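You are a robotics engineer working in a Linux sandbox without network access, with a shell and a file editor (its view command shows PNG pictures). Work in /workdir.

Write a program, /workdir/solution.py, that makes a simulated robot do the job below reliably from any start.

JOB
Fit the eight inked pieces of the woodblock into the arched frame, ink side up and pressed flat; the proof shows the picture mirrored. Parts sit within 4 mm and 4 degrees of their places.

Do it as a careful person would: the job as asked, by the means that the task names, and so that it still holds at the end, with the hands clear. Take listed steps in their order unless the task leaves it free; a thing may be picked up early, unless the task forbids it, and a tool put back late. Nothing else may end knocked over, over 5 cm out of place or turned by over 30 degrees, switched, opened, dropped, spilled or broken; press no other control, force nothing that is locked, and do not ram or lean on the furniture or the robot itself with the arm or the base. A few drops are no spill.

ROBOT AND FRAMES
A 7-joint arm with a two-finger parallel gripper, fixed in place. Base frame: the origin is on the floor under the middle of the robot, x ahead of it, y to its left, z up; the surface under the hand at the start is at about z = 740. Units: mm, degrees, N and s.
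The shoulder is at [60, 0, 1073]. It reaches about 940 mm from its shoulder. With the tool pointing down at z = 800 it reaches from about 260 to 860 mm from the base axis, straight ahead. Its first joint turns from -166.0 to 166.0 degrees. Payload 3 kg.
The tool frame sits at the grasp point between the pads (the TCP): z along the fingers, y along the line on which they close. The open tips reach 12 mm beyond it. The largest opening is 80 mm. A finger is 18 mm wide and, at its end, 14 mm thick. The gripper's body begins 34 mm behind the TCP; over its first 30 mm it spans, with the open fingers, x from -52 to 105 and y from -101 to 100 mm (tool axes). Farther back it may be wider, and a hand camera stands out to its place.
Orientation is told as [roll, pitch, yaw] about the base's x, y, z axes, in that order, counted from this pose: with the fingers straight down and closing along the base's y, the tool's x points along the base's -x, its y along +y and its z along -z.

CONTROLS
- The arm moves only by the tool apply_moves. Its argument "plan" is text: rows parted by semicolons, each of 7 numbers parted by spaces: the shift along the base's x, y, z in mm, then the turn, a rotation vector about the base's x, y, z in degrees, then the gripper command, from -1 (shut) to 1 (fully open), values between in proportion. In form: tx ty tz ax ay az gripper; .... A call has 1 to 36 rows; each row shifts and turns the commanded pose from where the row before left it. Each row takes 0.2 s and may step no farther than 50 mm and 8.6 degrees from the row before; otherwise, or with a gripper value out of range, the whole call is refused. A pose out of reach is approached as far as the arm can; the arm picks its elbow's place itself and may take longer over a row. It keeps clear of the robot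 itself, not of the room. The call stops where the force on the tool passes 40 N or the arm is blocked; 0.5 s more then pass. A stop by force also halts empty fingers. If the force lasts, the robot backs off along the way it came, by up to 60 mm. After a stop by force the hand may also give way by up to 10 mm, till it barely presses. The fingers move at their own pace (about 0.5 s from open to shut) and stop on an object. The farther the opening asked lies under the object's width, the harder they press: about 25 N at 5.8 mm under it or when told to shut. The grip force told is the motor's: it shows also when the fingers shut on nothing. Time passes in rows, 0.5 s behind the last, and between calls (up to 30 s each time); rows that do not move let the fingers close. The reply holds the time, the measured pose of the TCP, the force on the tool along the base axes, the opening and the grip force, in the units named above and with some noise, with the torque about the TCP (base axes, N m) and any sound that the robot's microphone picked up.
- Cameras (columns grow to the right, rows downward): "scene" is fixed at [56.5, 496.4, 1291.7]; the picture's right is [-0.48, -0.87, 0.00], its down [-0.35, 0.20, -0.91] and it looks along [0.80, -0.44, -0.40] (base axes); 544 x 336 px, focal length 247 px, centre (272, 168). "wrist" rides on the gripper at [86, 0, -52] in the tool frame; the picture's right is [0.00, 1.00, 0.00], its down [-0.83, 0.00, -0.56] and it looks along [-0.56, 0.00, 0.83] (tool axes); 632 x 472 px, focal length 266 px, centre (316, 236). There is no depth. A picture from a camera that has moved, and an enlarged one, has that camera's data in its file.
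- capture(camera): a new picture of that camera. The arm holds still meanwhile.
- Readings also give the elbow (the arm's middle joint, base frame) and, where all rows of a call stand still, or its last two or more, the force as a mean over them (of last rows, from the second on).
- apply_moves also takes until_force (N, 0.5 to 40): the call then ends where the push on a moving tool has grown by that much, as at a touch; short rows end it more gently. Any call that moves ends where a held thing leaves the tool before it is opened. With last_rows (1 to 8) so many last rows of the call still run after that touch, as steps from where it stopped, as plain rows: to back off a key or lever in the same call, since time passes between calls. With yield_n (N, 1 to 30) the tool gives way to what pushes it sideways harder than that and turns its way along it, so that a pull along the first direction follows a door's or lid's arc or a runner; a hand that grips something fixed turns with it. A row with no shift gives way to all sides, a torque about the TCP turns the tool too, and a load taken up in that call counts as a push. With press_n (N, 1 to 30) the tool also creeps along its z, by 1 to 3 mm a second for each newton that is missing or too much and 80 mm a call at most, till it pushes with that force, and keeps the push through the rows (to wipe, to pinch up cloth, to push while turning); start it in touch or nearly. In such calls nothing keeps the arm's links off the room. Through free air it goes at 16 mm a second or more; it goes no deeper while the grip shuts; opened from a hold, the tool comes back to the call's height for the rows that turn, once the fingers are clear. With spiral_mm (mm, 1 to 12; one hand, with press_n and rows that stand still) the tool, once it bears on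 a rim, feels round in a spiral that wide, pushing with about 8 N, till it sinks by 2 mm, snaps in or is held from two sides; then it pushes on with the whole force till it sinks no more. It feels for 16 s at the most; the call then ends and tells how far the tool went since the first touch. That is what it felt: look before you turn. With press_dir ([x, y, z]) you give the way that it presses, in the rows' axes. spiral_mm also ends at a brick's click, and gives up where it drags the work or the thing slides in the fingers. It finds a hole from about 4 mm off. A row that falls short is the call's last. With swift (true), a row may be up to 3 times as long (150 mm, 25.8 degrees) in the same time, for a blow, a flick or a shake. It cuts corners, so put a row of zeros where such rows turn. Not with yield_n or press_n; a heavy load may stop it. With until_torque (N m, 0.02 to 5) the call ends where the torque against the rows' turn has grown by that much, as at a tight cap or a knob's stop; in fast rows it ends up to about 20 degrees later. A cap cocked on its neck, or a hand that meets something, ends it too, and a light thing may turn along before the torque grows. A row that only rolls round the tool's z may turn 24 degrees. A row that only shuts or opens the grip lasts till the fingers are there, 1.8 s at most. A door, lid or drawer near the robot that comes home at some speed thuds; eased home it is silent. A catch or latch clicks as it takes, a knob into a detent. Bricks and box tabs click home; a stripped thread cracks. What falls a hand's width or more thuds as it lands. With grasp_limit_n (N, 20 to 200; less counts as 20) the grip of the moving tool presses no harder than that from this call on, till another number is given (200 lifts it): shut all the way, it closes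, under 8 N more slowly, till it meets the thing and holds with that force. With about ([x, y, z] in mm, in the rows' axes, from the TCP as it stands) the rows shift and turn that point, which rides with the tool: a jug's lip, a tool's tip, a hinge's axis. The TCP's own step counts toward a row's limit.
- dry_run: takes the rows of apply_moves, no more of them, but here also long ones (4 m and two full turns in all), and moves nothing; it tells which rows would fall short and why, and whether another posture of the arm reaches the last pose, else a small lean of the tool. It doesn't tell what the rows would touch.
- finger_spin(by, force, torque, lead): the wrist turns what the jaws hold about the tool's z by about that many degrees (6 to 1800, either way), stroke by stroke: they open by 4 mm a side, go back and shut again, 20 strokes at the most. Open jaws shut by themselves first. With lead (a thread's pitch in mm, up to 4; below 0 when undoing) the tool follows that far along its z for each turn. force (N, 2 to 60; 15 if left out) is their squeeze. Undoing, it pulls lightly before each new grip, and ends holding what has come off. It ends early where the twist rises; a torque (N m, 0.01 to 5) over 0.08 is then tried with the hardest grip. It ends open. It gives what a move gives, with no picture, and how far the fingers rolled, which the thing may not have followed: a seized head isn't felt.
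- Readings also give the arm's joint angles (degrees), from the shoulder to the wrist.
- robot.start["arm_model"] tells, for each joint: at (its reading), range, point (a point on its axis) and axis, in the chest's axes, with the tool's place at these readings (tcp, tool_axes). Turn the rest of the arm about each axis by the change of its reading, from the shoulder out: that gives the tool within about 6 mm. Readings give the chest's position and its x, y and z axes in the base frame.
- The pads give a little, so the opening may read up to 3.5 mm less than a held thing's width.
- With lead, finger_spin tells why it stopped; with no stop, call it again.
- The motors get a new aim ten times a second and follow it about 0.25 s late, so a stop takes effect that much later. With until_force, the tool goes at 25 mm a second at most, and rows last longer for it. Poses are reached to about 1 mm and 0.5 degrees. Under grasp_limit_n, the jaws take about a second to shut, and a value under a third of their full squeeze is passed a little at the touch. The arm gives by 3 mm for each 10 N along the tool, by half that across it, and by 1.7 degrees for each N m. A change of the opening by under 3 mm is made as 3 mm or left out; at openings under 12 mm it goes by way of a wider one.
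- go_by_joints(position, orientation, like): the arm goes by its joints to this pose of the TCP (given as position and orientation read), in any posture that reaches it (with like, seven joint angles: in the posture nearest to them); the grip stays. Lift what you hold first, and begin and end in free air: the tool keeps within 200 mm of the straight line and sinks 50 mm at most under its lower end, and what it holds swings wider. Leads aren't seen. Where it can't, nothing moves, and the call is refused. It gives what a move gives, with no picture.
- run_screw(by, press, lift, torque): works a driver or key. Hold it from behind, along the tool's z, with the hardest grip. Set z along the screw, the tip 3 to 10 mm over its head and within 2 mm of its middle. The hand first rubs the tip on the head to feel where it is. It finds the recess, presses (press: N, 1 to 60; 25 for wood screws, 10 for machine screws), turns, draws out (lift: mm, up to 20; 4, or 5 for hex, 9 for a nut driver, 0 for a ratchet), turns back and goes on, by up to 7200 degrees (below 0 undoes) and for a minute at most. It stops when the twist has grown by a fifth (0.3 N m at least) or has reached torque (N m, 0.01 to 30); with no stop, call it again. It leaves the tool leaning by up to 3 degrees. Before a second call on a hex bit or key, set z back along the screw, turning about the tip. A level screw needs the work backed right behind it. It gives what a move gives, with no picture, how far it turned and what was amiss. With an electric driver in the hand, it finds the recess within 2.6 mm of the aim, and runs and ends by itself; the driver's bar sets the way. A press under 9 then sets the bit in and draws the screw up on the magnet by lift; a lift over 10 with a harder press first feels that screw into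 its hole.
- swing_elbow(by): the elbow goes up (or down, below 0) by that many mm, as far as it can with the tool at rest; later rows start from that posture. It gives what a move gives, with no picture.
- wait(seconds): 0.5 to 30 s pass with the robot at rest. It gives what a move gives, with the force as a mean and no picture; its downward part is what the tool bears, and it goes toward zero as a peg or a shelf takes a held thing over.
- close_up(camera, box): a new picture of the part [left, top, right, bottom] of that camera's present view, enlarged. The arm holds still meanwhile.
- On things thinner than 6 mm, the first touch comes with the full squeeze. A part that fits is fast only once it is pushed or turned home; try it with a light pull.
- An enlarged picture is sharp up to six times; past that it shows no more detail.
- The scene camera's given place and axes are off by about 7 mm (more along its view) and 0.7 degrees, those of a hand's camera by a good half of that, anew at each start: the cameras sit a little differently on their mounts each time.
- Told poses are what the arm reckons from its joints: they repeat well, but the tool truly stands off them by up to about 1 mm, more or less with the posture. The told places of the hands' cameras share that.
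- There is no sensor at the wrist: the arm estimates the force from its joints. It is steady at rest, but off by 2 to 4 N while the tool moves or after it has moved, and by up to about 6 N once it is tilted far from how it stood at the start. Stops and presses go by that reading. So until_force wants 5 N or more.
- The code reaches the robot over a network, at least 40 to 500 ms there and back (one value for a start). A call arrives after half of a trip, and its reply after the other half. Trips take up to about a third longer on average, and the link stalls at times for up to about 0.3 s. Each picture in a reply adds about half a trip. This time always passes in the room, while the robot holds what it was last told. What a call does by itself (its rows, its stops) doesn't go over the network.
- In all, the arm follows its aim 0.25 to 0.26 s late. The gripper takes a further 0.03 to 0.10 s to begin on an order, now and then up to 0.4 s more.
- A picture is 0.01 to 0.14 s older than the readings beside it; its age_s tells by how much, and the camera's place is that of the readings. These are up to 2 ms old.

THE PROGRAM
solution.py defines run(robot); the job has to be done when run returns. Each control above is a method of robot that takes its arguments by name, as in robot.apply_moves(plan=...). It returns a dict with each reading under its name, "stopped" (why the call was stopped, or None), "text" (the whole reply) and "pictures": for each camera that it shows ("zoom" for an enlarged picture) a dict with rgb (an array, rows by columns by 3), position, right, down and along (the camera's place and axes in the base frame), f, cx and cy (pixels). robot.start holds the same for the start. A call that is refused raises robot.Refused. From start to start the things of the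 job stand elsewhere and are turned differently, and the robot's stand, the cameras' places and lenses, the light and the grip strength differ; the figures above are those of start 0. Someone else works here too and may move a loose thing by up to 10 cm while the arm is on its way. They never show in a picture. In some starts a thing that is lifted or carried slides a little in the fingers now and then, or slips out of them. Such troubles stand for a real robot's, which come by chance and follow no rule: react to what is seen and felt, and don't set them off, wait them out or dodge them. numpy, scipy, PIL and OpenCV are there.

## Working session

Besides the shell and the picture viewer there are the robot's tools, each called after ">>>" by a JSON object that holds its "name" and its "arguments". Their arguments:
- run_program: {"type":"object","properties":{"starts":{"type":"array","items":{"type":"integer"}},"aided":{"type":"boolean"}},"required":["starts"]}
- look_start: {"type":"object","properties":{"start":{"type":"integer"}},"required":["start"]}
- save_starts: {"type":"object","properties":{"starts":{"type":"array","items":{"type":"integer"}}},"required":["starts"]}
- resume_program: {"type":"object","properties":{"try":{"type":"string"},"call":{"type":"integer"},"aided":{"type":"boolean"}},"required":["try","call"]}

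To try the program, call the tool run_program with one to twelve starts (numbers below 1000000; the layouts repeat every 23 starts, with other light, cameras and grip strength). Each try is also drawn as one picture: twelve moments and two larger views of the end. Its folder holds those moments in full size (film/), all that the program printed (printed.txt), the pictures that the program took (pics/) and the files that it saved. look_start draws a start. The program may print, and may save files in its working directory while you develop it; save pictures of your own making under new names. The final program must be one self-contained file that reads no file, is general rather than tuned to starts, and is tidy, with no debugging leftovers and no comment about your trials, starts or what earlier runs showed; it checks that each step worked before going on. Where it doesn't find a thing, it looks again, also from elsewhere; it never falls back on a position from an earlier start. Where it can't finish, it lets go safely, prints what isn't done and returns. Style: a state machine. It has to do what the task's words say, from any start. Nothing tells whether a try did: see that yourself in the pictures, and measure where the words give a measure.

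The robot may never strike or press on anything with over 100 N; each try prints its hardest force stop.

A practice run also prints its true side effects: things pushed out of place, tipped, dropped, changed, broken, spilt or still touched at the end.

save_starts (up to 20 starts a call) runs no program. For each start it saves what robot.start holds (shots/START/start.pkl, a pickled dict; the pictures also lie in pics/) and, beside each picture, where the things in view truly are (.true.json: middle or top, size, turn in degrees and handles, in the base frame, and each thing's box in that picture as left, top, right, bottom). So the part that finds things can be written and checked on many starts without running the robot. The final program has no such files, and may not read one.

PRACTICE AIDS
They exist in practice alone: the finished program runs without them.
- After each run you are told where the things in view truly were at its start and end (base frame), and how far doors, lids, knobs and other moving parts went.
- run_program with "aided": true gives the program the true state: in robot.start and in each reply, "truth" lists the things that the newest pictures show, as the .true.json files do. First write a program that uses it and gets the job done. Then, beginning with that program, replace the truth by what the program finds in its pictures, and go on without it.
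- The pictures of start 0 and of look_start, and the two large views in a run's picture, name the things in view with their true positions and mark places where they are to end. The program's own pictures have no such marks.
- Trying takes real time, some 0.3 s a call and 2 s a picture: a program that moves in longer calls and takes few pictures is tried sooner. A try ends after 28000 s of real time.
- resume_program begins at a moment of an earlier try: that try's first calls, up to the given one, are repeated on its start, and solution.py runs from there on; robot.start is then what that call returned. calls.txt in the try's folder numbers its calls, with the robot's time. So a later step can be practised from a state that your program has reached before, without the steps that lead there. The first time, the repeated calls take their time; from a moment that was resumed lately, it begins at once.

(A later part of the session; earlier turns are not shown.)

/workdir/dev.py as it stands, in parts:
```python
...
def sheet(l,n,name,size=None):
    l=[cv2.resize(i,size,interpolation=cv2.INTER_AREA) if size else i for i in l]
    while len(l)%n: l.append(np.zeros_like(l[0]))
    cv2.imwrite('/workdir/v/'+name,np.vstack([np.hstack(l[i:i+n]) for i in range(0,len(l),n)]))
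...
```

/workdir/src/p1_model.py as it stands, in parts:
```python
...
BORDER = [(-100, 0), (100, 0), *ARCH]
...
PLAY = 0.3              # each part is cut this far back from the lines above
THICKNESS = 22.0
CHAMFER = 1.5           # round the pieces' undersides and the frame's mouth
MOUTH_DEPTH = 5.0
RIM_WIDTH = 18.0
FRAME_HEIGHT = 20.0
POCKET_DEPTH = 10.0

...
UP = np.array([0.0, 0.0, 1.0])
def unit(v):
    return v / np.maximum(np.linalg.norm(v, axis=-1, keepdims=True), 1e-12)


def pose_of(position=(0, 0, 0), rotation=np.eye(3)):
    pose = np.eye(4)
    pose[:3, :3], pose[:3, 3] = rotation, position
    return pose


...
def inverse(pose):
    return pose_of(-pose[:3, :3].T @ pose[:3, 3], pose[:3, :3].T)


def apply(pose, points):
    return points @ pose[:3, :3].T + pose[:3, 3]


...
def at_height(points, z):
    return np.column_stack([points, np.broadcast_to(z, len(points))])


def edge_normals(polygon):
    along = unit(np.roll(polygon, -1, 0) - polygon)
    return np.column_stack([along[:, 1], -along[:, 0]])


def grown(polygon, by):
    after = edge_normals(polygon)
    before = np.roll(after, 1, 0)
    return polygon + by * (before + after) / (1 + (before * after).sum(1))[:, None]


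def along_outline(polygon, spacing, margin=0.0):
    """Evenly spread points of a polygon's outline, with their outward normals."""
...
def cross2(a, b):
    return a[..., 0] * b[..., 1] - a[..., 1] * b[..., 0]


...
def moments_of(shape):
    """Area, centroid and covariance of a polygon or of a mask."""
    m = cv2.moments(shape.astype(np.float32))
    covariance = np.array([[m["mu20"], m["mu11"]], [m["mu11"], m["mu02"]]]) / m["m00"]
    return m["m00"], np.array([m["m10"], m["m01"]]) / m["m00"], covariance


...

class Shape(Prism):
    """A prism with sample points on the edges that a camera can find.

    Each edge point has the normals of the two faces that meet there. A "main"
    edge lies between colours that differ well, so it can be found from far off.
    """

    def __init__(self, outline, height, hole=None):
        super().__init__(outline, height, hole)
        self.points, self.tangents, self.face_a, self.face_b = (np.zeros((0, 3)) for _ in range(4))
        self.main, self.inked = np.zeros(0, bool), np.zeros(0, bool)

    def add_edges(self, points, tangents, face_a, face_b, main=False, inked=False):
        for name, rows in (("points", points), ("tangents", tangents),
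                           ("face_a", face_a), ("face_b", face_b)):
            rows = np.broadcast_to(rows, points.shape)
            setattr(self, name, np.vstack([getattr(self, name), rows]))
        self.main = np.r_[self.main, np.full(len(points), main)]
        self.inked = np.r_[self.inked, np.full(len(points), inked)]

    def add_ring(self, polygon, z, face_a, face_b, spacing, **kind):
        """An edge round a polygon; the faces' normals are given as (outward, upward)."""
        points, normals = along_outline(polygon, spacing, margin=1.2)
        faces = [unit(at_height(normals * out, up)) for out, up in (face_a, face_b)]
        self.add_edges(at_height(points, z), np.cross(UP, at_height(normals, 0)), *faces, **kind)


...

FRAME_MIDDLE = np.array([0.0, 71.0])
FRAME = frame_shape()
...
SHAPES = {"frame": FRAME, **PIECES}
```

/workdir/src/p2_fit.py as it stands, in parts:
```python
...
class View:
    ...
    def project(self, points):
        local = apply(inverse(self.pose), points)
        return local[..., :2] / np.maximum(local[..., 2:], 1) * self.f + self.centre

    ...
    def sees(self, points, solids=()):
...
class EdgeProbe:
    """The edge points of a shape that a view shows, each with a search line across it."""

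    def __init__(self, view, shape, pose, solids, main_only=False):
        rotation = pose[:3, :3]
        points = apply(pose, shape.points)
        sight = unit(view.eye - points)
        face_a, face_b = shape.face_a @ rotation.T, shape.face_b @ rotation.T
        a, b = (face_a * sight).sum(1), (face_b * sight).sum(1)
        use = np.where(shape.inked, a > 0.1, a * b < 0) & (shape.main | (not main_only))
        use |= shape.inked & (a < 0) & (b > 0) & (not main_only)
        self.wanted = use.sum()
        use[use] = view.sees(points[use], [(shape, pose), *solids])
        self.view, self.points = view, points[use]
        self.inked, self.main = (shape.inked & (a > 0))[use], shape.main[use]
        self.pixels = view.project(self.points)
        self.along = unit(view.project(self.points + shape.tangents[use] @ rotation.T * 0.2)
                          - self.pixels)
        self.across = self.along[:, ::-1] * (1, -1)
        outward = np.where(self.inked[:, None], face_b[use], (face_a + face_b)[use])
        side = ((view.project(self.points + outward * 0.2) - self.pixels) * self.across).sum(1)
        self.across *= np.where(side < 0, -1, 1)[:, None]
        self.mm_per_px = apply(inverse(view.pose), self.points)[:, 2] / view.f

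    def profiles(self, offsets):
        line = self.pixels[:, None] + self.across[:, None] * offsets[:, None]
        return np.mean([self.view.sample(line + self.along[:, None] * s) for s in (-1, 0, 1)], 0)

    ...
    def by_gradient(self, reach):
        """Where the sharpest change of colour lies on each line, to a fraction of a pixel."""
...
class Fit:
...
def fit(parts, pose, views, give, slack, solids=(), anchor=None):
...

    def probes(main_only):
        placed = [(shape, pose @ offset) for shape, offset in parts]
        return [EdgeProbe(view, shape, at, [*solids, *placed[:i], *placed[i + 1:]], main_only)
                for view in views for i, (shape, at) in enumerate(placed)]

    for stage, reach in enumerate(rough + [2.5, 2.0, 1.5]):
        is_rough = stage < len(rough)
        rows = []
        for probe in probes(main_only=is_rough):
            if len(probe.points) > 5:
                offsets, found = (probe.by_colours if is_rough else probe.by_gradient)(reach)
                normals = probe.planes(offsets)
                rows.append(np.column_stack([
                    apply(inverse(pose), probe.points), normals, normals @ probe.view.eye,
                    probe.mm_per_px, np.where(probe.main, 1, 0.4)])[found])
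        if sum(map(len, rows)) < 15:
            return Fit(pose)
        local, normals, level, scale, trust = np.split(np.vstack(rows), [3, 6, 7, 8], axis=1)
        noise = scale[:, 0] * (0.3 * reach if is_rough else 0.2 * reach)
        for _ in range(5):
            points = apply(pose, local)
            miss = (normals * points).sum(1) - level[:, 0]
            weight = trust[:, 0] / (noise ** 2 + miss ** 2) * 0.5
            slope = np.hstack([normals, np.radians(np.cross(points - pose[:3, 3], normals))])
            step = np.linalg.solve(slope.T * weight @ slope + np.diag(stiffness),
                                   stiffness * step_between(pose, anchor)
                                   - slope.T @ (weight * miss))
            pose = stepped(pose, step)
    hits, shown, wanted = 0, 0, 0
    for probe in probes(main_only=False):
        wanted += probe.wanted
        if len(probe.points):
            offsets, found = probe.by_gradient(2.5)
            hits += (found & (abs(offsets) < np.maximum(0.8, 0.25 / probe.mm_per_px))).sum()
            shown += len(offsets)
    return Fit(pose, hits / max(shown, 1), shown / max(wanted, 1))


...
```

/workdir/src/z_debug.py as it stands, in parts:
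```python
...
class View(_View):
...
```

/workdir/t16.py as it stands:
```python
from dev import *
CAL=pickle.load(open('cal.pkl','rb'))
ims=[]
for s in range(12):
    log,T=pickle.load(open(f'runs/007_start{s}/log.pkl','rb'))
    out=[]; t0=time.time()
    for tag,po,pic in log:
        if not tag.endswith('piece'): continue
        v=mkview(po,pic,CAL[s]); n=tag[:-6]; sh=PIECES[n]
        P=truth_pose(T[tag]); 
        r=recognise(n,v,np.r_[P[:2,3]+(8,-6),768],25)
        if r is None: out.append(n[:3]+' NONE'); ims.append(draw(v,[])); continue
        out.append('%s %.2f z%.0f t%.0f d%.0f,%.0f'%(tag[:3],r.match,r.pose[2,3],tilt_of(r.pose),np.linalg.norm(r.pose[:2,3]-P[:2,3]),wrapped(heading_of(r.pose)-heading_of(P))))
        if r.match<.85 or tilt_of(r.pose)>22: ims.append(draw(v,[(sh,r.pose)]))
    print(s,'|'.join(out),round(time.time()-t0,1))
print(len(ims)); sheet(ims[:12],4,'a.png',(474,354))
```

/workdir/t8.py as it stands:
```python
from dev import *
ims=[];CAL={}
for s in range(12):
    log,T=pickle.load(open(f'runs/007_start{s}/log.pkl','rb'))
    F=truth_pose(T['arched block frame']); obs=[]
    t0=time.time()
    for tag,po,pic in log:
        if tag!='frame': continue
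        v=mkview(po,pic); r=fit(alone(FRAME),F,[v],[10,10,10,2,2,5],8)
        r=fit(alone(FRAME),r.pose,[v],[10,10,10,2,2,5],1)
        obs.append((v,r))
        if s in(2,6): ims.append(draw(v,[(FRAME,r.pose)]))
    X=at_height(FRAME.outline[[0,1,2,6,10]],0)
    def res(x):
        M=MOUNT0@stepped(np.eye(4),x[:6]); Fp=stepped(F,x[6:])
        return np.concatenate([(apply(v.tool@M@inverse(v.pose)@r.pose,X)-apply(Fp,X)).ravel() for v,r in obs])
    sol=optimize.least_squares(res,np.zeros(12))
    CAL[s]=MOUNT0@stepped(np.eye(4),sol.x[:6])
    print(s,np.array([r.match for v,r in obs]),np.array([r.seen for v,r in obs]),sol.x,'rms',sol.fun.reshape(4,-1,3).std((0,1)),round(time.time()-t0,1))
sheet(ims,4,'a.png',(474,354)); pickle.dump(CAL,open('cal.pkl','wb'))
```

```bash
cd /workdir; ls runs/008_start12; cut -c1-230 runs/008_start12/trace.txt | head -120
```

```text
calls.txt
film
film.png
log.pkl
pics
printed.txt
solution.py
trace.txt
[3] find_frame None -> calibrate #0(fram 0.99/1.00)
[21] calibrate None -> find_pieces #1(fram 0.97/0.97) #2(fram 0.94/0.98) #3(fram 0.98/1.00) #4(fram 0.85/0.99) frame [567.76, 49.89,772.11] mount [ 89.33, -2.3 ,-54.51]
[42] find_pieces None -> choose #5 #6(stre 0.59/0.99) #7 #8(gabl 0.98/1.00) #9(tree 0.89/1.00) #10(step 0.97/0.99) #11(low  0.96/1.00) #12(day  0.24/0.80) #13(even 0.96/0.97) #14(sun 0.93/0.97) #15 #16(stre 0.76/1.00) #17(day  0.9
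[51] approach street -> <lambda> #18(stre 0.63/0.99)
[54] find_pieces street -> choose #19 #20(stre 0.87/1.00)
[59] approach street -> take #21(stre 0.92/0.99) piece [499.45,309.09,773.52] tilt 1 r 537 grasp [-22. , -1.8,  3. ] hd 0 lean 0 roll 0 w 20 c 0.1
     mv 9 [  0.16,  0.13,-18.  ] 8 -> [500.0, 287.4, 776.7] F [0.5, 0.2, 2.6] w 32.5 None 
[68] take street -> carry
[75] carry street -> align #22(stre 0.97/0.40) inhand [-0.09, 0.04,-0.33,-1.2 , 0.17, 0.1 ] w 19.5
[76] align street -> align #23(stre 0.97/0.40)(fram 0.70/0.64) err [ -0.02,  0.99,-12.81,  0.14,  0.5 , -0.42] fr [568.1 , 51.14,-89.63]
[76] align street -> lower #24(stre 0.96/0.40)(fram 0.69/0.54) err [ 0.33, 0.01,-0.09, 0.12, 0.02, 0.03] fr [568.17, 51.13,-89.56]
     mv 27 [  0.  ,  0.  ,-27.05] 7 -> [507.4, 67.8, 786.2] F [-0.8, -0.6, 2.3] w 19.5 None 
[83] lower street -> let_go
[86] let_go street -> check
[88] check street -> press #25(fram 0.80/0.75)(stre 0.85/0.86) off [ 0.21,-0.04, 0.2 ,-7.95,-0.63, 0.02]
     mv 15 [  0.  ,  0.  ,-14.68] 15 -> [512.3, -24.4, 795.2] F [0.2, -0.7, 2.3] w 0.0 stopped in row 12: the force on the tool changed by as much as was asked; the commanded pose now lies on the row's line, as far along as the to
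     mv 14 [  0. ,  0. ,-14.2] 15 -> [509.4, 45.6, 795.4] F [0.0, -0.4, 1.3] w 0.0 stopped in row 12: the force on the tool changed by as much as was asked; the commanded pose now lies on the row's line, as far along as the tool g
     mv 14 [  0.  ,  0.  ,-13.71] 15 -> [506.5, 115.8, 795.1] F [-0.1, 0.4, 1.4] w 0.0 stopped in row 11: the force on the tool changed by as much as was asked; the commanded pose now lies on the row's line, as far along as the to
[107] press street -> check
[109] check street -> press #26(fram 0.79/0.75)(stre 0.82/0.95) off [-0.01, 0.07, 0.43,-6.46,-0.75,-0.02]
     mv 15 [  0.  ,  0.  ,-15.12] 20 -> [511.8, -24.5, 795.1] F [1.4, 0.3, 0.6] w 0.0 stopped in row 14: the force on the tool changed by as much as was asked; the commanded pose now lies on the row's line, as far along as the too
     mv 14 [  0.  ,  0.  ,-14.43] 20 -> [509.9, 44.7, 795.2] F [-0.9, -0.1, 2.6] w 0.0 stopped in row 13: the force on the tool changed by as much as was asked; the commanded pose now lies on the row's line, as far along as the to
     mv 14 [  0.  ,  0.  ,-13.75] 20 -> [508.0, 115.1, 795.3] F [0.4, 0.2, 3.1] w 0.0 stopped in row 12: the force on the tool changed by as much as was asked; the commanded pose now lies on the row's line, as far along as the too
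[129] press street -> check
[131] check street -> choose #27(fram 0.80/0.74)(stre 0.86/0.99) off [ 0.16, 0.38,-1.01, 0.5 ,-0.28,-0.09]
[137] approach gabled house -> take #28(gabl 0.99/1.00) piece [586.81,337.23,773.76] tilt 0 r 625 grasp [-0.25, 0.  , 3.  ] hd -90 lean 0 roll 0 w 47 c -2.8
     mv 9 [  0.07,  0.13,-18.  ] 8 -> [587.9, 337.3, 776.4] F [-0.1, -1.4, 2.1] w 59.0 None 
[147] take gabled house -> carry
[152] carry gabled house -> align #29(gabl 0.98/0.75) inhand [-0.11, 0.15,-0.9 , 0.23, 0.15,-0.06] w 46.4
[156] align gabled house -> align #30(gabl 0.98/0.75)(fram 0.69/0.40) err [  1.28, -0.16,-11.42, -0.24, -0.19,  0.5 ] fr [569.51, 50.17,-89.47]
[156] align gabled house -> lower #31(gabl 0.99/0.75)(fram 0.71/0.31) err [ 0.28,-0.22, 0.02,-0.26,-0.25,-0.06] fr [569.45, 50.21,-89.51]
     mv 27 [  0.  ,  0.  ,-26.97] 7 -> [552.6, 126.1, 785.9] F [-0.2, 0.3, 2.2] w 46.4 None 
[163] lower gabled house -> let_go
[166] let_go gabled house -> check
[168] check gabled house -> press #32(fram 0.73/0.77)(gabl 0.96/1.00) off [-0.21,-0.51,-0.97,-0.68, 0.11, 0.05]
     mv 13 [  0.  ,  0.  ,-13.03] 15 -> [552.2, 126.1, 795.2] F [-0.8, -2.3, 1.6] w 0.0 stopped in row 10: the force on the tool changed by as much as was asked; the commanded pose now lies on the row's line, as far along as the t
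[174] press gabled house -> check
[176] check gabled house -> choose #33(fram 0.72/0.77)(gabl 0.96/1.00) off [-0.2 ,-0.38,-0.84,-0.68, 0.13, 0.  ]
[179] approach tree -> approach #34(tree 0.93/1.00) piece [429.69,-44.45,762.07] tilt 0 r 372 grasp [-0.31, 0.  , 3.  ] hd 90 lean 0 roll 0 w 53 c inf
[186] approach tree -> take #35(tree 0.95/1.00) piece [428.68,-44.42,762.22] tilt 0 r 371 grasp [-0.31, 0.  , 3.  ] hd -90 lean 0 roll 0 w 53 c -2.7
     mv 9 [  0.1 , -0.04,-18.  ] 8 -> [428.3, -44.5, 765.1] F [0.8, -0.6, 2.5] w 65.7 None 
[194] take tree -> carry
[201] carry tree -> align #36(tree 0.83/0.77) inhand [ 0.01, 0.14,-0.29,-0.24, 0.2 , 0.06] w 52.5
[205] align tree -> align #37(tree 0.98/0.77)(fram 0.62/0.39) err [ -0.28, -0.13,-11.91, -0.2 , -0.04, -0.02] fr [568.08, 50.45,-89.37]
[205] align tree -> lower #38(tree 0.98/0.77)(fram 0.65/0.34) err [ 0.1 ,-0.43, 0.36,-0.1 ,-0.  ,-0.13] fr [568.33, 49.61,-89.56]
     mv 27 [  0.  ,  0.  ,-26.65] 7 -> [558.2, -23.4, 786.6] F [-0.4, -0.2, 2.1] w 52.5 None 
[212] lower tree -> let_go
[216] let_go tree -> check
[217] check tree -> press #39(fram 0.78/0.78)(tree 0.96/1.00) off [ 0.39,-0.23,-0.7 ,-0.5 , 0.16,-0.04]
     mv 13 [  0. ,  0. ,-13.3] 15 -> [557.9, -24.2, 795.4] F [0.0, -1.0, 1.6] w 0.0 stopped in row 11: the force on the tool changed by as much as was asked; the commanded pose now lies on the row's line, as far along as the tool 
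[224] press tree -> check
[225] check tree -> choose #40(fram 0.77/0.78)(tree 0.97/1.00) off [ 0.43,-0.19,-0.85,-0.48, 0.15,-0.07]
[231] approach stepped house -> take #41(step 1.00/0.99) piece [ 581.84,-208.62, 774.1 ] tilt 0 r 562 grasp [ 0.,-0., 3.] hd -90 lean 0 roll 0 w 45 c -1.4
     mv 9 [  0.09,  0.08,-18.  ] 8 -> [582.1, -208.4, 777.2] F [0.2, -0.8, 1.3] w 56.9 None 
[239] take stepped house -> carry
[245] carry stepped house -> align #42(step 1.00/0.78) inhand [ 0.43, 0.17,-0.23, 0.04, 0.13,-0.21] w 44.3
[247] align stepped house -> align #43(step 0.96/0.78)(fram 0.87/0.55) err [  0.69,  0.58,-12.15, -0.13,  0.23,  0.24] fr [569.17, 50.44,-89.44]
[247] align stepped house -> lower #44(step 0.98/0.78)(fram 0.88/0.48) err [ 0.3 ,-0.31,-0.14, 0.19,-0.06,-0.26] fr [568.98, 50.14,-89.44]
     mv 18 [  0.  ,  0.  ,-17.89] 7 -> [555.8, 79.4, 795.6] F [-1.5, 2.1, 1.4] w 44.3 None 
[252] lower stepped house -> let_go
[255] let_go stepped house -> check
[257] check stepped house -> press #45(fram 0.79/0.82)(step 0.99/0.99) off [-0.09,-0.24,-0.54,-0.31, 0.03, 0.1 ]
     mv 13 [  0.  ,  0.  ,-13.46] 15 -> [555.1, 78.8, 795.4] F [1.9, -0.4, 1.5] w 0.0 stopped in row 11: the force on the tool changed by as much as was asked; the commanded pose now lies on the row's line, as far along as the too
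[263] press stepped house -> check
[265] check stepped house -> choose #46(fram 0.83/0.80)(step 0.99/0.99) off [-0.54,-0.03,-0.63,-0.21,-0.4 , 0.14]
[272] approach low house -> take #47(low  0.99/1.00) piece [587.54,217.64,774.09] tilt 0 r 571 grasp [ 0.65,-6.  , 3.  ] hd 90 lean 0 roll 0 w 51 c 0.7
     mv 9 [  0.07, -0.11,-18.  ] 8 -> [580.3, 218.7, 777.3] F [0.0, -1.2, 3.0] w 63.0 None 
[283] take low house -> carry
[286] carry low house -> align #48(low  0.91/0.73) inhand [-0.61, 0.27, 0.01, 0.31, 0.31,-0.43] w 50.4
[290] align low house -> align #49(low  0.88/0.73)(fram 0.90/0.62) err [ -2.07, -0.15,-12.48, -0.01,  0.08,  0.18] fr [567.36, 50.23,-89.52]
[290] align low house -> lower #50(low  0.83/0.73)(fram 0.84/0.58) err [-0.13, 0.23, 0.09,-0.09, 0.03, 0.11] fr [567.26, 50.39,-89.51]
     mv 17 [  0.  ,  0.  ,-17.43] 7 -> [541.1, 29.3, 796.7] F [-0.7, -1.8, 1.7] w 50.4 None 
[295] lower low house -> let_go
[298] let_go low house -> check
[300] check low house -> press #51(fram 0.85/0.84)(low  0.97/0.86) off [-0.96,-1.05, 0.63,-1.15,-0.48,-0.03]
     mv 15 [  0.  ,  0.  ,-14.64] 15 -> [546.8, 30.9, 795.3] F [-0.8, 0.3, 1.2] w 0.0 stopped in row 12: the force on the tool changed by as much as was asked; the commanded pose now lies on the row's line, as far along as the too
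[307] press low house -> check
[308] check low house -> choose #52(fram 0.88/0.84)(low  0.99/0.86) off [-1.  ,-0.97, 0.63,-0.9 ,-0.68,-0.03]
[312] approach day sky -> take #53(day  0.96/0.96) piece [720.7 ,291.01,773.85] tilt 0 r 722 grasp [ 0.48,-1.67, 3.  ] hd 16 lean 0 roll 0 w 49 c 2.3
     mv 9 [  0.07, -0.04,-18.  ] 8 -> [721.6, 289.2, 776.4] F [-0.2, -0.8, 1.5] w 60.1 None 
[322] take day sky -> carry
[327] carry day sky -> align #54(day  0.97/0.63) inhand [-0.  ,-0.05,-0.8 ,-0.18, 0.19, 0.09] w 47.5
[329] align day sky -> align #55(day  0.95/0.63)(fram 0.66/0.45) err [  1.62,  0.63,-11.82,  0.01, -0.03, -0.02] fr [568.29, 50.45,-89.63]
[329] align day sky -> lower #56(day  0.95/0.63)(fram 0.66/0.41) err [ 0.2 ,-0.15,-0.15,-0.  ,-0.01,-0.07] fr [568.6 , 50.16,-89.58]
     mv 17 [  0.  ,  0.  ,-17.39] 7 -> [610.2, 94.5, 796.3] F [-1.5, -1.5, 0.3] w 47.5 None 
[334] lower day sky -> let_go
[337] let_go day sky -> check
[339] check day sky -> press #57(fram 0.73/0.67)(day  0.82/0.89) off [-0.17, 0.28,-0.79,-0.11,-0.22, 0.01]
     mv 13 [  0.  ,  0.  ,-13.34] 15 -> [622.1, 56.9, 795.3] F [-0.7, -0.1, 2.5] w 0.0 stopped in row 12: the force on the tool changed by as much as was asked; the commanded pose now lies on the row's line, as far along as the to
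     mv 13 [  0.  ,  0.  ,-13.21] 15 -> [611.4, 95.7, 795.3] F [-0.8, -2.1, 1.9] w 0.0 stopped in row 13: the force on the tool changed by as much as was asked; the commanded pose now lies on the row's line, as far along as the to
     mv 13 [  0.  ,  0.  ,-13.08] 15 -> [600.6, 133.6, 795.3] F [0.3, -0.8, 1.1] w 0.0 stopped in row 12: the force on the tool changed by as much as was asked; the commanded pose now lies on the row's line, as far along as the to
[358] press day sky -> check
[360] check day sky -> choose #58(fram 0.72/0.66)(day  0.81/0.88) off [-0.25, 0.54,-0.77, 0.01,-0.04,-0.  ]
[367] approach evening sky -> take #59(even 0.97/0.98) piece [759.29, 10.65,774.15] tilt 0 r 699 grasp [10.39,-8.02, 3.  ] hd 102 lean 0 roll 0 w 56 c -0.0
     mv 9 [ -0.02,  0.08,-18.  ] 8 -> [772.2, 11.9, 777.5] F [-0.3, -0.9, 0.5] w 68.0 None 
[380] take evening sky -> carry
     mv 20 [-166.8 , -34.64,   4.07] None -> [692.5, -7.7, 830.3] F [0.5, -0.3, 0.2] w 0.0 stopped in row 10: the held thing left the tool; the commanded pose is now the measured one 
carry evening sky INTERRUPTED stopped in row 10: the held thing left the tool; the commanded pose is now the measured one
A move ended early: stopped in row 10: the held thing left the tool; the commanded pose is now the measured one
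[386] recover evening sky -> <lambda>
[390] find_pieces evening sky -> choose #61 #62(even 0.95/1.00) #63(sun 0.95/1.00)
[396] approach evening sky -> take #64(even 0.98/0.98) piece [699.74,  2.19,774.04] tilt 0 r 640 grasp [10.39,-8.02, 3.  ] hd 102 lean 0 roll 0 w 56 c -0.0
     mv 9 [  0.04,  0.13,-18.  ] 8 -> [708.7, -7.6, 776.5] F [0.8, -0.9, 1.0] w 68.0 None 
[406] take evening sky -> carry
[411] carry evening sky -> align #65(even 0.87/0.62) inhand [ 0.3 , 0.25,-0.36,-0.02, 0.48,-0.71] w 55.2
[413] align evening sky -> align #66(even 0.90/0.62)(fram 0.70/0.43) err [ -1.71, -0.75,-12.25, -0.19,  0.05,  0.13] fr [566.06, 48.97,-89.01]
[415] align evening sky -> align #67(even 0.89/0.62)(fram 0.73/0.37) err [ 0.81, 0.19, 0.3 , 0.22,-0.01,-0.14] fr [566.8 , 49.4 ,-89.42]
[415] align evening sky -> lower #68(even 0.90/0.62)(fram 0.73/0.36) err [-0.18, 0.12, 0.19, 0.22,-0.01,-0.17] fr [567.  , 49.4 ,-89.52]
     mv 27 [  0.  ,  0.  ,-26.87] 7 -> [604.6, -23.3, 786.8] F [-1.0, -0.3, 1.2] w 55.2 None 
[422] lower evening sky -> let_go
[425] let_go evening sky -> check
[426] check evening sky -> press #69(fram 0.80/0.61)(even 0.98/0.87) off [-0.24, 0.5 ,-0.53, 0.36,-0.42,-0.05]
     mv 13 [  0.  ,  0.  ,-13.47] 15 -> [612.9, -12.5, 795.3] F [-1.1, -0.1, 1.4] w 0.0 stopped in row 11: the force on the tool changed by as much as was asked; the commanded pose now lies on the row's line, as far along as the t
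[433] press evening sky -> check
[435] check evening sky -> choose #70(fram 0.81/0.61)(even 0.98/0.87) off [-0.37, 0.42,-0.48, 0.33,-0.46, 0.07]
[439] approach sun -> take #71(sun 0.97/0.99) piece [ 487.78,-305.43, 774.37] tilt 0 r 526 grasp [0.  ,4.07,3.  ] hd 180 lean 0 roll 0 w 42 c 0.7
     mv 9 [  0.04,  0.04,-18.  ] 8 -> [487.5, -309.3, 777.3] F [-0.9, -0.6, 1.2] w 54.0 None 
[449] take sun -> carry
[453] carry sun -> align #72(sun 0.97/0.70) inhand [-0.36, 0.15, 0.14,-0.11, 0.15,-0.03] w 41.4
[456] align sun -> align #73(sun 0.92/0.70)(fram 0.75/0.46) err [  1.6 , -0.33,-12.27,  0.12, -0.46,  0.1 ] fr [568.21, 49.13,-89.44]
```

```bash
cd /workdir; cat >> dev.py <<'E'
def load(run):
    log,V=pickle.load(open(f'/workdir/runs/{run}/log.pkl','rb')); return log,V
def view_of(d):
    pic=dict(d['pic'],rgb=cv2.imdecode(d['jpg'],1))
    return View(pic,d['tool'],d['fits'][-1]['mount'] if d['fits'] else d['mount'],d['opening'])
def draw_probes(view,placed,solids=(),im=None,scale=1.5,gain=1.2):
    if im is None: im=cv2.resize(np.clip(view.rgb[:,:,::-1]*gain,0,255).astype('u1'),None,fx=scale,fy=scale,interpolation=cv2.INTER_CUBIC)
    for i,(sh,pose) in enumerate(placed):
        pr=EdgeProbe(view,sh,pose,[*solids,*placed[:i],*placed[i+1:]])
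        if not len(pr.points): continue
        off,found=pr.by_gradient(2.5)
        for p,o,f,mm in zip(pr.pixels,off,found,pr.mm_per_px):
            cv2.circle(im,tuple(np.round((p+.5)*scale-.5).astype(int)),1,(0,255,0) if f and abs(o)<max(.8,.25/mm) else (255,0,255) if f else (255,255,0),-1)
    return im
def show(d,scale=1.5,only=None):
    v=view_of(d); best={}
    for f in d['fits']:
        if f['match']>=best.get(f['parts'][0][0],{'match':-1})['match']: best[f['parts'][0][0]]=f
    im=draw_probes(v,[],scale=scale)
    for k,f in best.items():
        if only and k!=only: continue
        draw_probes(v,[(SHAPES[n],f['pose']@p) for n,p in f['parts']],[(SHAPES[n],p) for n,p in f['solids']],im,scale)
    return im
E
cat > vw.py <<'E'
from dev import *
ims=[]; run=None
for a in sys.argv[1:]:
    if '_' in a: log,V=load(a)
    else: ims.append(show(V[int(a)],1.5))
n=2 if len(ims)<=4 else 3
sheet(ims,min(n,len(ims)),'a.png',None if n==2 else (632,472))
E
python vw.py 008_start12 23 37 25 66
```

```text
(no output)
```

View /workdir/v/a.png

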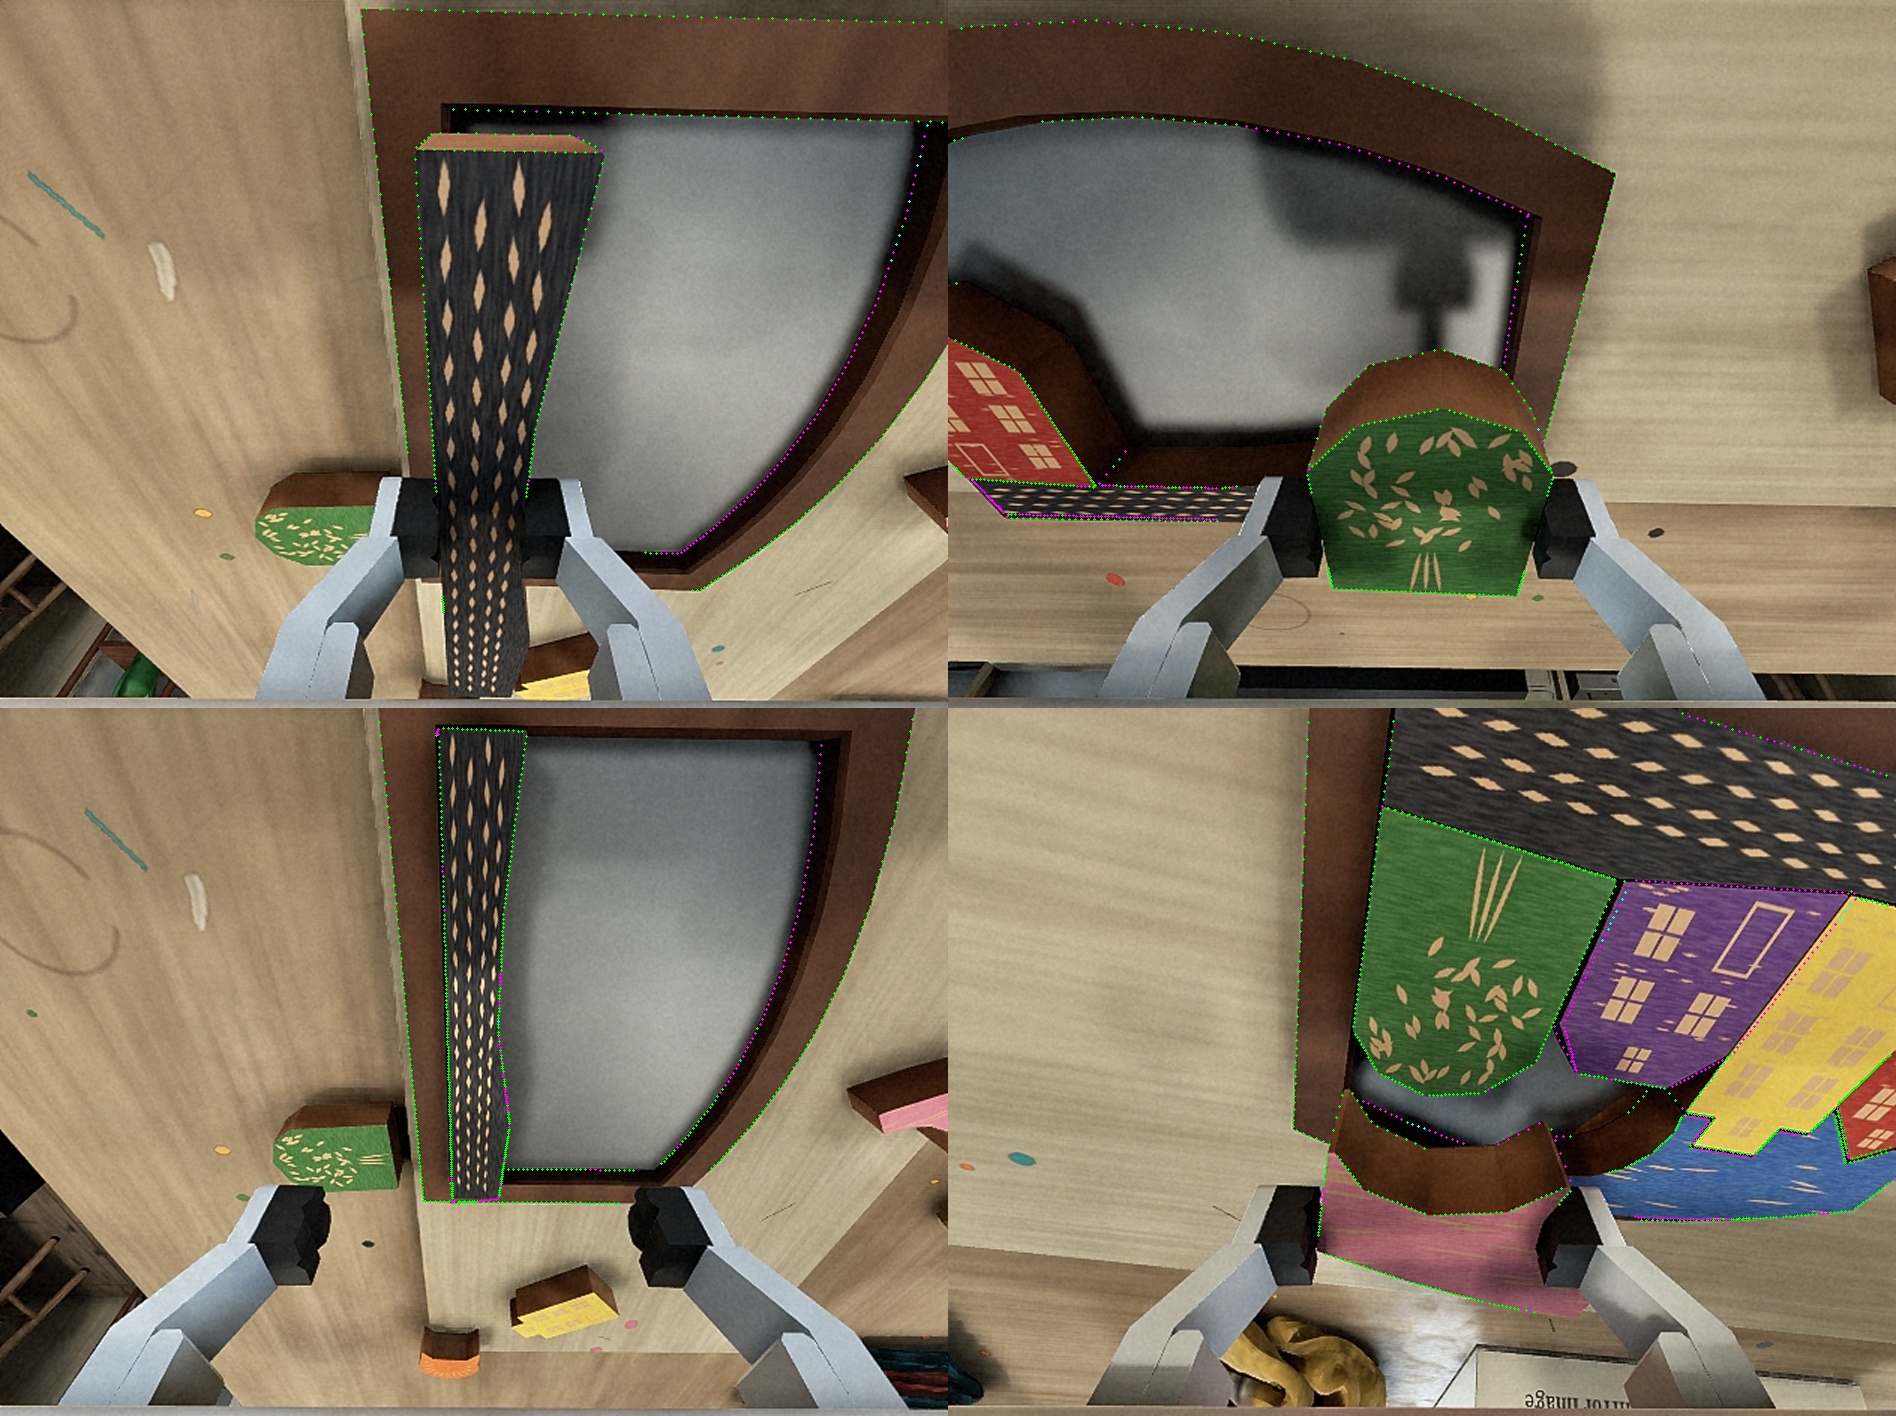

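```bash
cd /workdir; python - <<'E'
p=open('src/p1_model.py').read()
old=p[p.index('class Shape(Prism):'):p.index('FRAME_MIDDLE = np')]
new='''OUTLINE, CREASE = 1, 2      # an edge shows as one or the other: one of its faces is seen, or both


class Shape(Prism):
    """A prism with sample points on the edges that a camera can find.

    Each point has the normals of the two faces that meet there, and says in which
    guise it serves a rough fit (by colours) and a fine one (by sharp changes).
    """

    def __init__(self, outline, height, hole=None):
        super().__init__(outline, height, hole)
        self.points, self.tangents, self.face_a, self.face_b = np.zeros((4, 0, 3))
        self.rough, self.fine = np.zeros((2, 0), int)

    def add_edges(self, points, tangents, face_a, face_b, rough=0, fine=OUTLINE):
        for name, rows in (("points", points), ("tangents", tangents),
                           ("face_a", face_a), ("face_b", face_b)):
            rows = np.broadcast_to(rows, points.shape)
            setattr(self, name, np.vstack([getattr(self, name), rows]))
        self.rough = np.r_[self.rough, np.full(len(points), rough)]
        self.fine = np.r_[self.fine, np.full(len(points), fine)]

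    def add_ring(self, polygon, z, face_a, face_b, spacing, **guises):
        """An edge round a polygon; the faces' normals are given as (outward, upward)."""
        points, normals = along_outline(polygon, spacing, margin=1.2)
        faces = [unit(at_height(normals * out, up)) for out, up in (face_a, face_b)]
        self.add_edges(at_height(points, z), np.cross(UP, at_height(normals, 0)), *faces, **guises)


def piece_shape(lines):
    """The shape of a piece about the centroid of its ink face, and its home in the frame."""
    outline = grown(np.array(lines, float), -PLAY)
    centre = moments_of(outline)[1]
    shape = Shape(outline - centre, THICKNESS)
    shape.add_ring(shape.outline, 0, (0, 1), (1, 0), 1.5,
                   rough=OUTLINE | CREASE, fine=OUTLINE | CREASE)
    shape.add_ring(shape.outline, CHAMFER - THICKNESS, (1, 0), (1, -1), 4)
    shape.add_ring(grown(shape.outline, -CHAMFER), -THICKNESS, (1, -1), (0, -1), 4)
    normals = at_height(edge_normals(shape.outline), 0)
    heights = np.linspace(4 - THICKNESS, -2, 5)
    for corner, before, after in zip(shape.outline, np.roll(normals, 1, 0), normals):
        if cross2(before, after) > 0:
            shape.add_edges(at_height(np.tile(corner, (5, 1)), heights), UP, before, after)
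    shape.home = pose_of([*(centre - FRAME_MIDDLE), THICKNESS - POCKET_DEPTH])
    return shape


def frame_shape():
    """The shape of the frame about its middle at the rim's height."""
    border = np.array(BORDER, float) - FRAME_MIDDLE
    wall, slope = grown(border, PLAY), (-MOUTH_DEPTH, CHAMFER)
    shape = Shape(grown(border, RIM_WIDTH), FRAME_HEIGHT, hole=grown(wall, CHAMFER))
    shape.add_ring(shape.outline, 0, (0, 1), (1, 0), 3, rough=OUTLINE, fine=OUTLINE | CREASE)
    shape.add_ring(shape.outline, -FRAME_HEIGHT, (1, 0), (0, -1), 3, rough=OUTLINE)
    shape.add_ring(shape.hole, 0, (0, 1), slope, 3, rough=OUTLINE, fine=OUTLINE | CREASE)
    shape.add_ring(wall, -MOUTH_DEPTH, slope, (-1, 0), 3, rough=OUTLINE)
    # The floor mirrors the walls, which blurs its edge.
    shape.add_ring(wall, -POCKET_DEPTH, (0, 1), (-1, 0), 3, rough=CREASE, fine=0)
    return shape


'''
p=p.replace(old,new).replace('POCKET_DEPTH = 10.0','POCKET_DEPTH = 10.6')
open('src/p1_model.py','w').write(p)
p=open('src/p2_fit.py').read()
old=p[p.index('    def __init__(self, view, shape, pose, solids, main_only'):p.index('    def profiles')]
new='''    def __init__(self, view, shape, pose, solids, rough=False):
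        rotation = pose[:3, :3]
        points = apply(pose, shape.points)
        sight = unit(view.eye - points)
        a, b = ((faces @ rotation.T * sight).sum(1) for faces in (shape.face_a, shape.face_b))
        guise = np.where(a * b < 0, OUTLINE, np.where(np.minimum(a, b) > 0, CREASE, 0))
        top_shows = rotation[:, 2] @ unit(view.eye - pose[:3, 3]) > 0.15
        use = guise & (shape.rough if rough and top_shows else shape.fine) > 0
        self.wanted = use.sum()
        use[use] = view.sees(points[use], [(shape, pose), *solids])
        self.view, self.points = view, points[use]
        self.trust = np.where(shape.rough[use] > 0, 1.0, 0.4)
        self.pixels = view.project(self.points)
        self.along, outward = (view.project(self.points + 0.2 * way[use] @ rotation.T) - self.pixels
                               for way in (shape.tangents, shape.face_b))
        self.along = unit(self.along)
        self.across = self.along[:, ::-1] * (1, -1)
        self.across *= np.where((outward * self.across).sum(1) < 0, -1, 1)[:, None]
        self.mm_per_px = apply(inverse(view.pose), self.points)[:, 2] / view.f

'''
p=p.replace(old,new)
p=p.replace('def probes(main_only):','def probes(rough):').replace('*placed[i + 1:]], main_only)','*placed[i + 1:]], rough)').replace('probes(main_only=is_rough)','probes(is_rough)').replace('probes(main_only=False)','probes(rough=False)').replace('np.where(probe.main, 1, 0.4)','probe.trust')
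open('src/p2_fit.py','w').write(p)
E
python t8.py; python t16.py | cut -c1-250
```

```text
0 [0.77 0.93 0.78 0.91] [1.   0.99 1.   1.  ] [ 2.88 -1.05  0.84 -0.38 -0.17 -0.28 -0.12  0.01  0.18 -0.17 -0.1  -0.62] rms [0.47 0.44 0.38] 0.5
1 [0.81 1.   0.86 0.83] [1.   0.93 0.99 1.  ] [-6.17 -4.09  2.02  0.37  0.56 -0.37  0.   -0.15  0.58  0.09  0.01  0.35] rms [0.21 0.16 0.25] 0.4
2 [0.81 0.69 0.72 0.78] [1.   0.95 1.   0.98] [-2.69  0.21 -0.6   0.02  0.58 -0.96 -0.65  0.23  0.48  0.06  0.13  0.13] rms [0.19 0.2  0.25] 0.5
3 [0.84 0.85 0.78 0.8 ] [0.99 0.93 1.   0.98] [-1.1  -1.01  9.65 -0.45 -0.26 -0.32 -0.65  0.7  -0.14  0.04  0.08 -0.3 ] rms [0.12 0.16 0.28] 0.4
4 [0.88 1.   0.88 0.85] [1.   0.86 1.   1.  ] [-1.19 -2.84 -2.05  0.2  -0.33 -0.31  0.26  0.06 -0.12 -0.05 -0.06  0.25] rms [0.09 0.07 0.14] 0.3
5 [0.77 0.98 0.85 0.75] [0.99 0.93 1.   1.  ] [ 1.37 -0.41  0.95 -0.05  0.31 -0.26  0.74 -0.35  0.79 -0.01 -0.15 -0.18] rms [0.13 0.19 0.15] 0.4
6 [0.85 0.88 0.86 0.76] [1.   0.97 1.   1.  ] [ 0.03  2.15  0.97 -0.28 -0.27  0.68  0.04 -0.68 -0.17  0.05 -0.07 -0.14] rms [0.17 0.19 0.37] 0.4
7 [0.85 1.   0.88 0.83] [1.   0.96 0.99 1.  ] [ 0.19 -1.52 -5.85  0.27  0.67 -0.35  0.02  0.47  1.51  0.04 -0.04  0.18] rms [0.25 0.19 0.26] 0.4
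8 [0.92 0.97 0.84 0.82] [1.   0.96 1.   1.  ] [-2.85  3.87 -5.31  0.13 -0.39  0.01 -0.2  -0.06 -0.08  0.01  0.02 -0.02] rms [0.13 0.08 0.22] 0.4
9 [0.81 0.99 0.87 0.81] [1.   0.93 1.   1.  ] [-1.39 -5.66 -1.82 -0.34 -0.19 -0.46  0.29  0.16  0.71  0.06  0.01  0.08] rms [0.31 0.41 0.3 ] 0.4
10 [0.92 0.98 0.87 0.81] [0.99 0.95 1.   1.  ] [-0.25 -0.68 -1.08 -0.17  0.01  0.14  0.35  0.3  -0.07  0.02  0.04 -0.4 ] rms [0.22 0.14 0.25] 0.4
11 [0.75 0.97 0.81 0.89] [1.   0.97 1.   1.  ] [ 0.96  3.35 -8.35  0.27 -0.12  0.33  0.68  0.6   1.29 -0.08 -0.1  -0.42] rms [0.19 0.24 0.23] 0.4
0 tre 0.92 z770 t20 d5,1|ste 0.95 z774 t1 d2,0|sun 0.98 z775 t0 d2,0|eve 0.95 z775 t0 d1,-0|low 0.96 z774 t0 d1,-1|day 0.96 z775 t0 d1,0|gab 0.97 z774 t0 d1,0|str 0.86 z774 t1 d1,-0 2.2
1 sun 0.97 z770 t15 d3,1|ste 0.94 z771 t11 d3,0|tre 0.90 z763 t0 d0,0|eve 0.95 z775 t0 d0,0|low 0.98 z774 t0 d0,0|day 0.97 z775 t0 d1,-0|str 0.93 z772 t7 d2,-0|gab 0.95 z772 t19 d4,-1 2.6
2 sun 0.98 z770 t20 d4,-1|ste 0.97 z774 t0 d1,-0|eve 0.95 z774 t0 d0,-0|low 0.94 z774 t0 d1,0|tre 0.91 z762 t0 d1,-0|day 0.97 z774 t0 d1,-0|str 0.87 z771 t8 d2,-0|gab 0.98 z768 t13 d3,-1 2.3
3 sun 0.95 z763 t0 d1,-0|tre 0.94 z768 t12 d3,-0|ste 0.95 z774 t0 d1,-0|eve 0.97 z774 t0 d1,0|low 0.92 z774 t0 d1,0|day 0.93 z774 t0 d1,-0|gab 0.96 z774 t0 d1,-0|str 0.82 z769 t7 d1,-0 5.7
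4 sun 0.93 z771 t24 d5,1|tre 0.97 z762 t0 d0,-0|ste 0.94 z768 t13 d3,0|eve 0.97 z774 t0 d0,0|low 0.95 z774 t0 d0,-0|day 0.97 z774 t0 d1,0|gab 0.97 z774 t0 d1,-0|str 0.91 z769 t5 d0,-0 2.3
5 sun 1.00 z775 t0 d1,0|tre 1.00 z762 t0 d1,1|ste 0.97 z775 t0 d1,0|eve 0.97 z775 t0 d2,0|low 0.99 z775 t0 d1,1|day 0.95 z775 t0 d1,0|str 0.91 z756 t90 d13,-1|gab 0.94 z770 t13 d2,1 5.5
6 sun 0.95 z775 t0 d1,0|ste 0.89 z774 t0 d0,0|tre 0.97 z770 t18 d4,-1|eve 0.96 z774 t0 d0,-0|low 0.92 z774 t0 d0,-0|day 0.93 z774 t0 d1,-0|gab 0.98 z774 t0 d1,-0|str 0.93 z773 t1 d1,-0 1.9
7 sun 0.97 z776 t0 d1,0|tre 0.99 z763 t0 d1,0|ste 0.96 z776 t0 d1,-0|low 0.94 z775 t0 d1,1|eve 0.96 z776 t0 d1,0|day 0.97 z775 t0 d1,1|gab 1.00 z775 t0 d1,-0|str 0.86 z763 t0 d1,1 2.0
8 ste 0.90 z774 t0 d1,-0|sun 0.96 z774 t0 d1,0|tre 0.99 z774 t0 d0,0|eve 0.93 z774 t0 d1,0|low 0.96 z774 t0 d1,-0|day 0.91 z774 t0 d1,-0|str 0.88 z769 t12 d3,0|gab 0.98 z774 t0 d0,-0 2.1
9 sun 0.96 z764 t0 d0,0|tre 0.96 z775 t0 d0,1|ste 0.93 z775 t0 d1,0|eve 0.95 z775 t0 d1,0|low 0.96 z775 t0 d1,0|day 0.94 z775 t0 d1,0|gab 0.96 z775 t0 d1,-0|str 0.88 z763 t1 d0,1 2.0
10 sun 0.94 z763 t0 d1,0|ste 0.92 z775 t0 d1,-1|tre 0.98 z762 t1 d1,-0|eve 0.91 z775 t0 d2,0|low 0.97 z775 t0 d2,0|day 0.97 z775 t1 d1,-0|str 0.98 z773 t1 d1,-0|gab 0.97 z770 t19 d3,-1 2.6
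11 sun 0.96 z771 t12 d2,0|ste 0.97 z776 t0 d1,-1|tre 0.95 z773 t19 d3,-1|eve 0.98 z775 t0 d0,-1|low 0.94 z771 t21 d5,-1|day 0.96 z775 t0 d0,-0|gab 0.99 z775 t0 d1,-0|str 0.96 z763 t1 d0,-0 2.0
3
```

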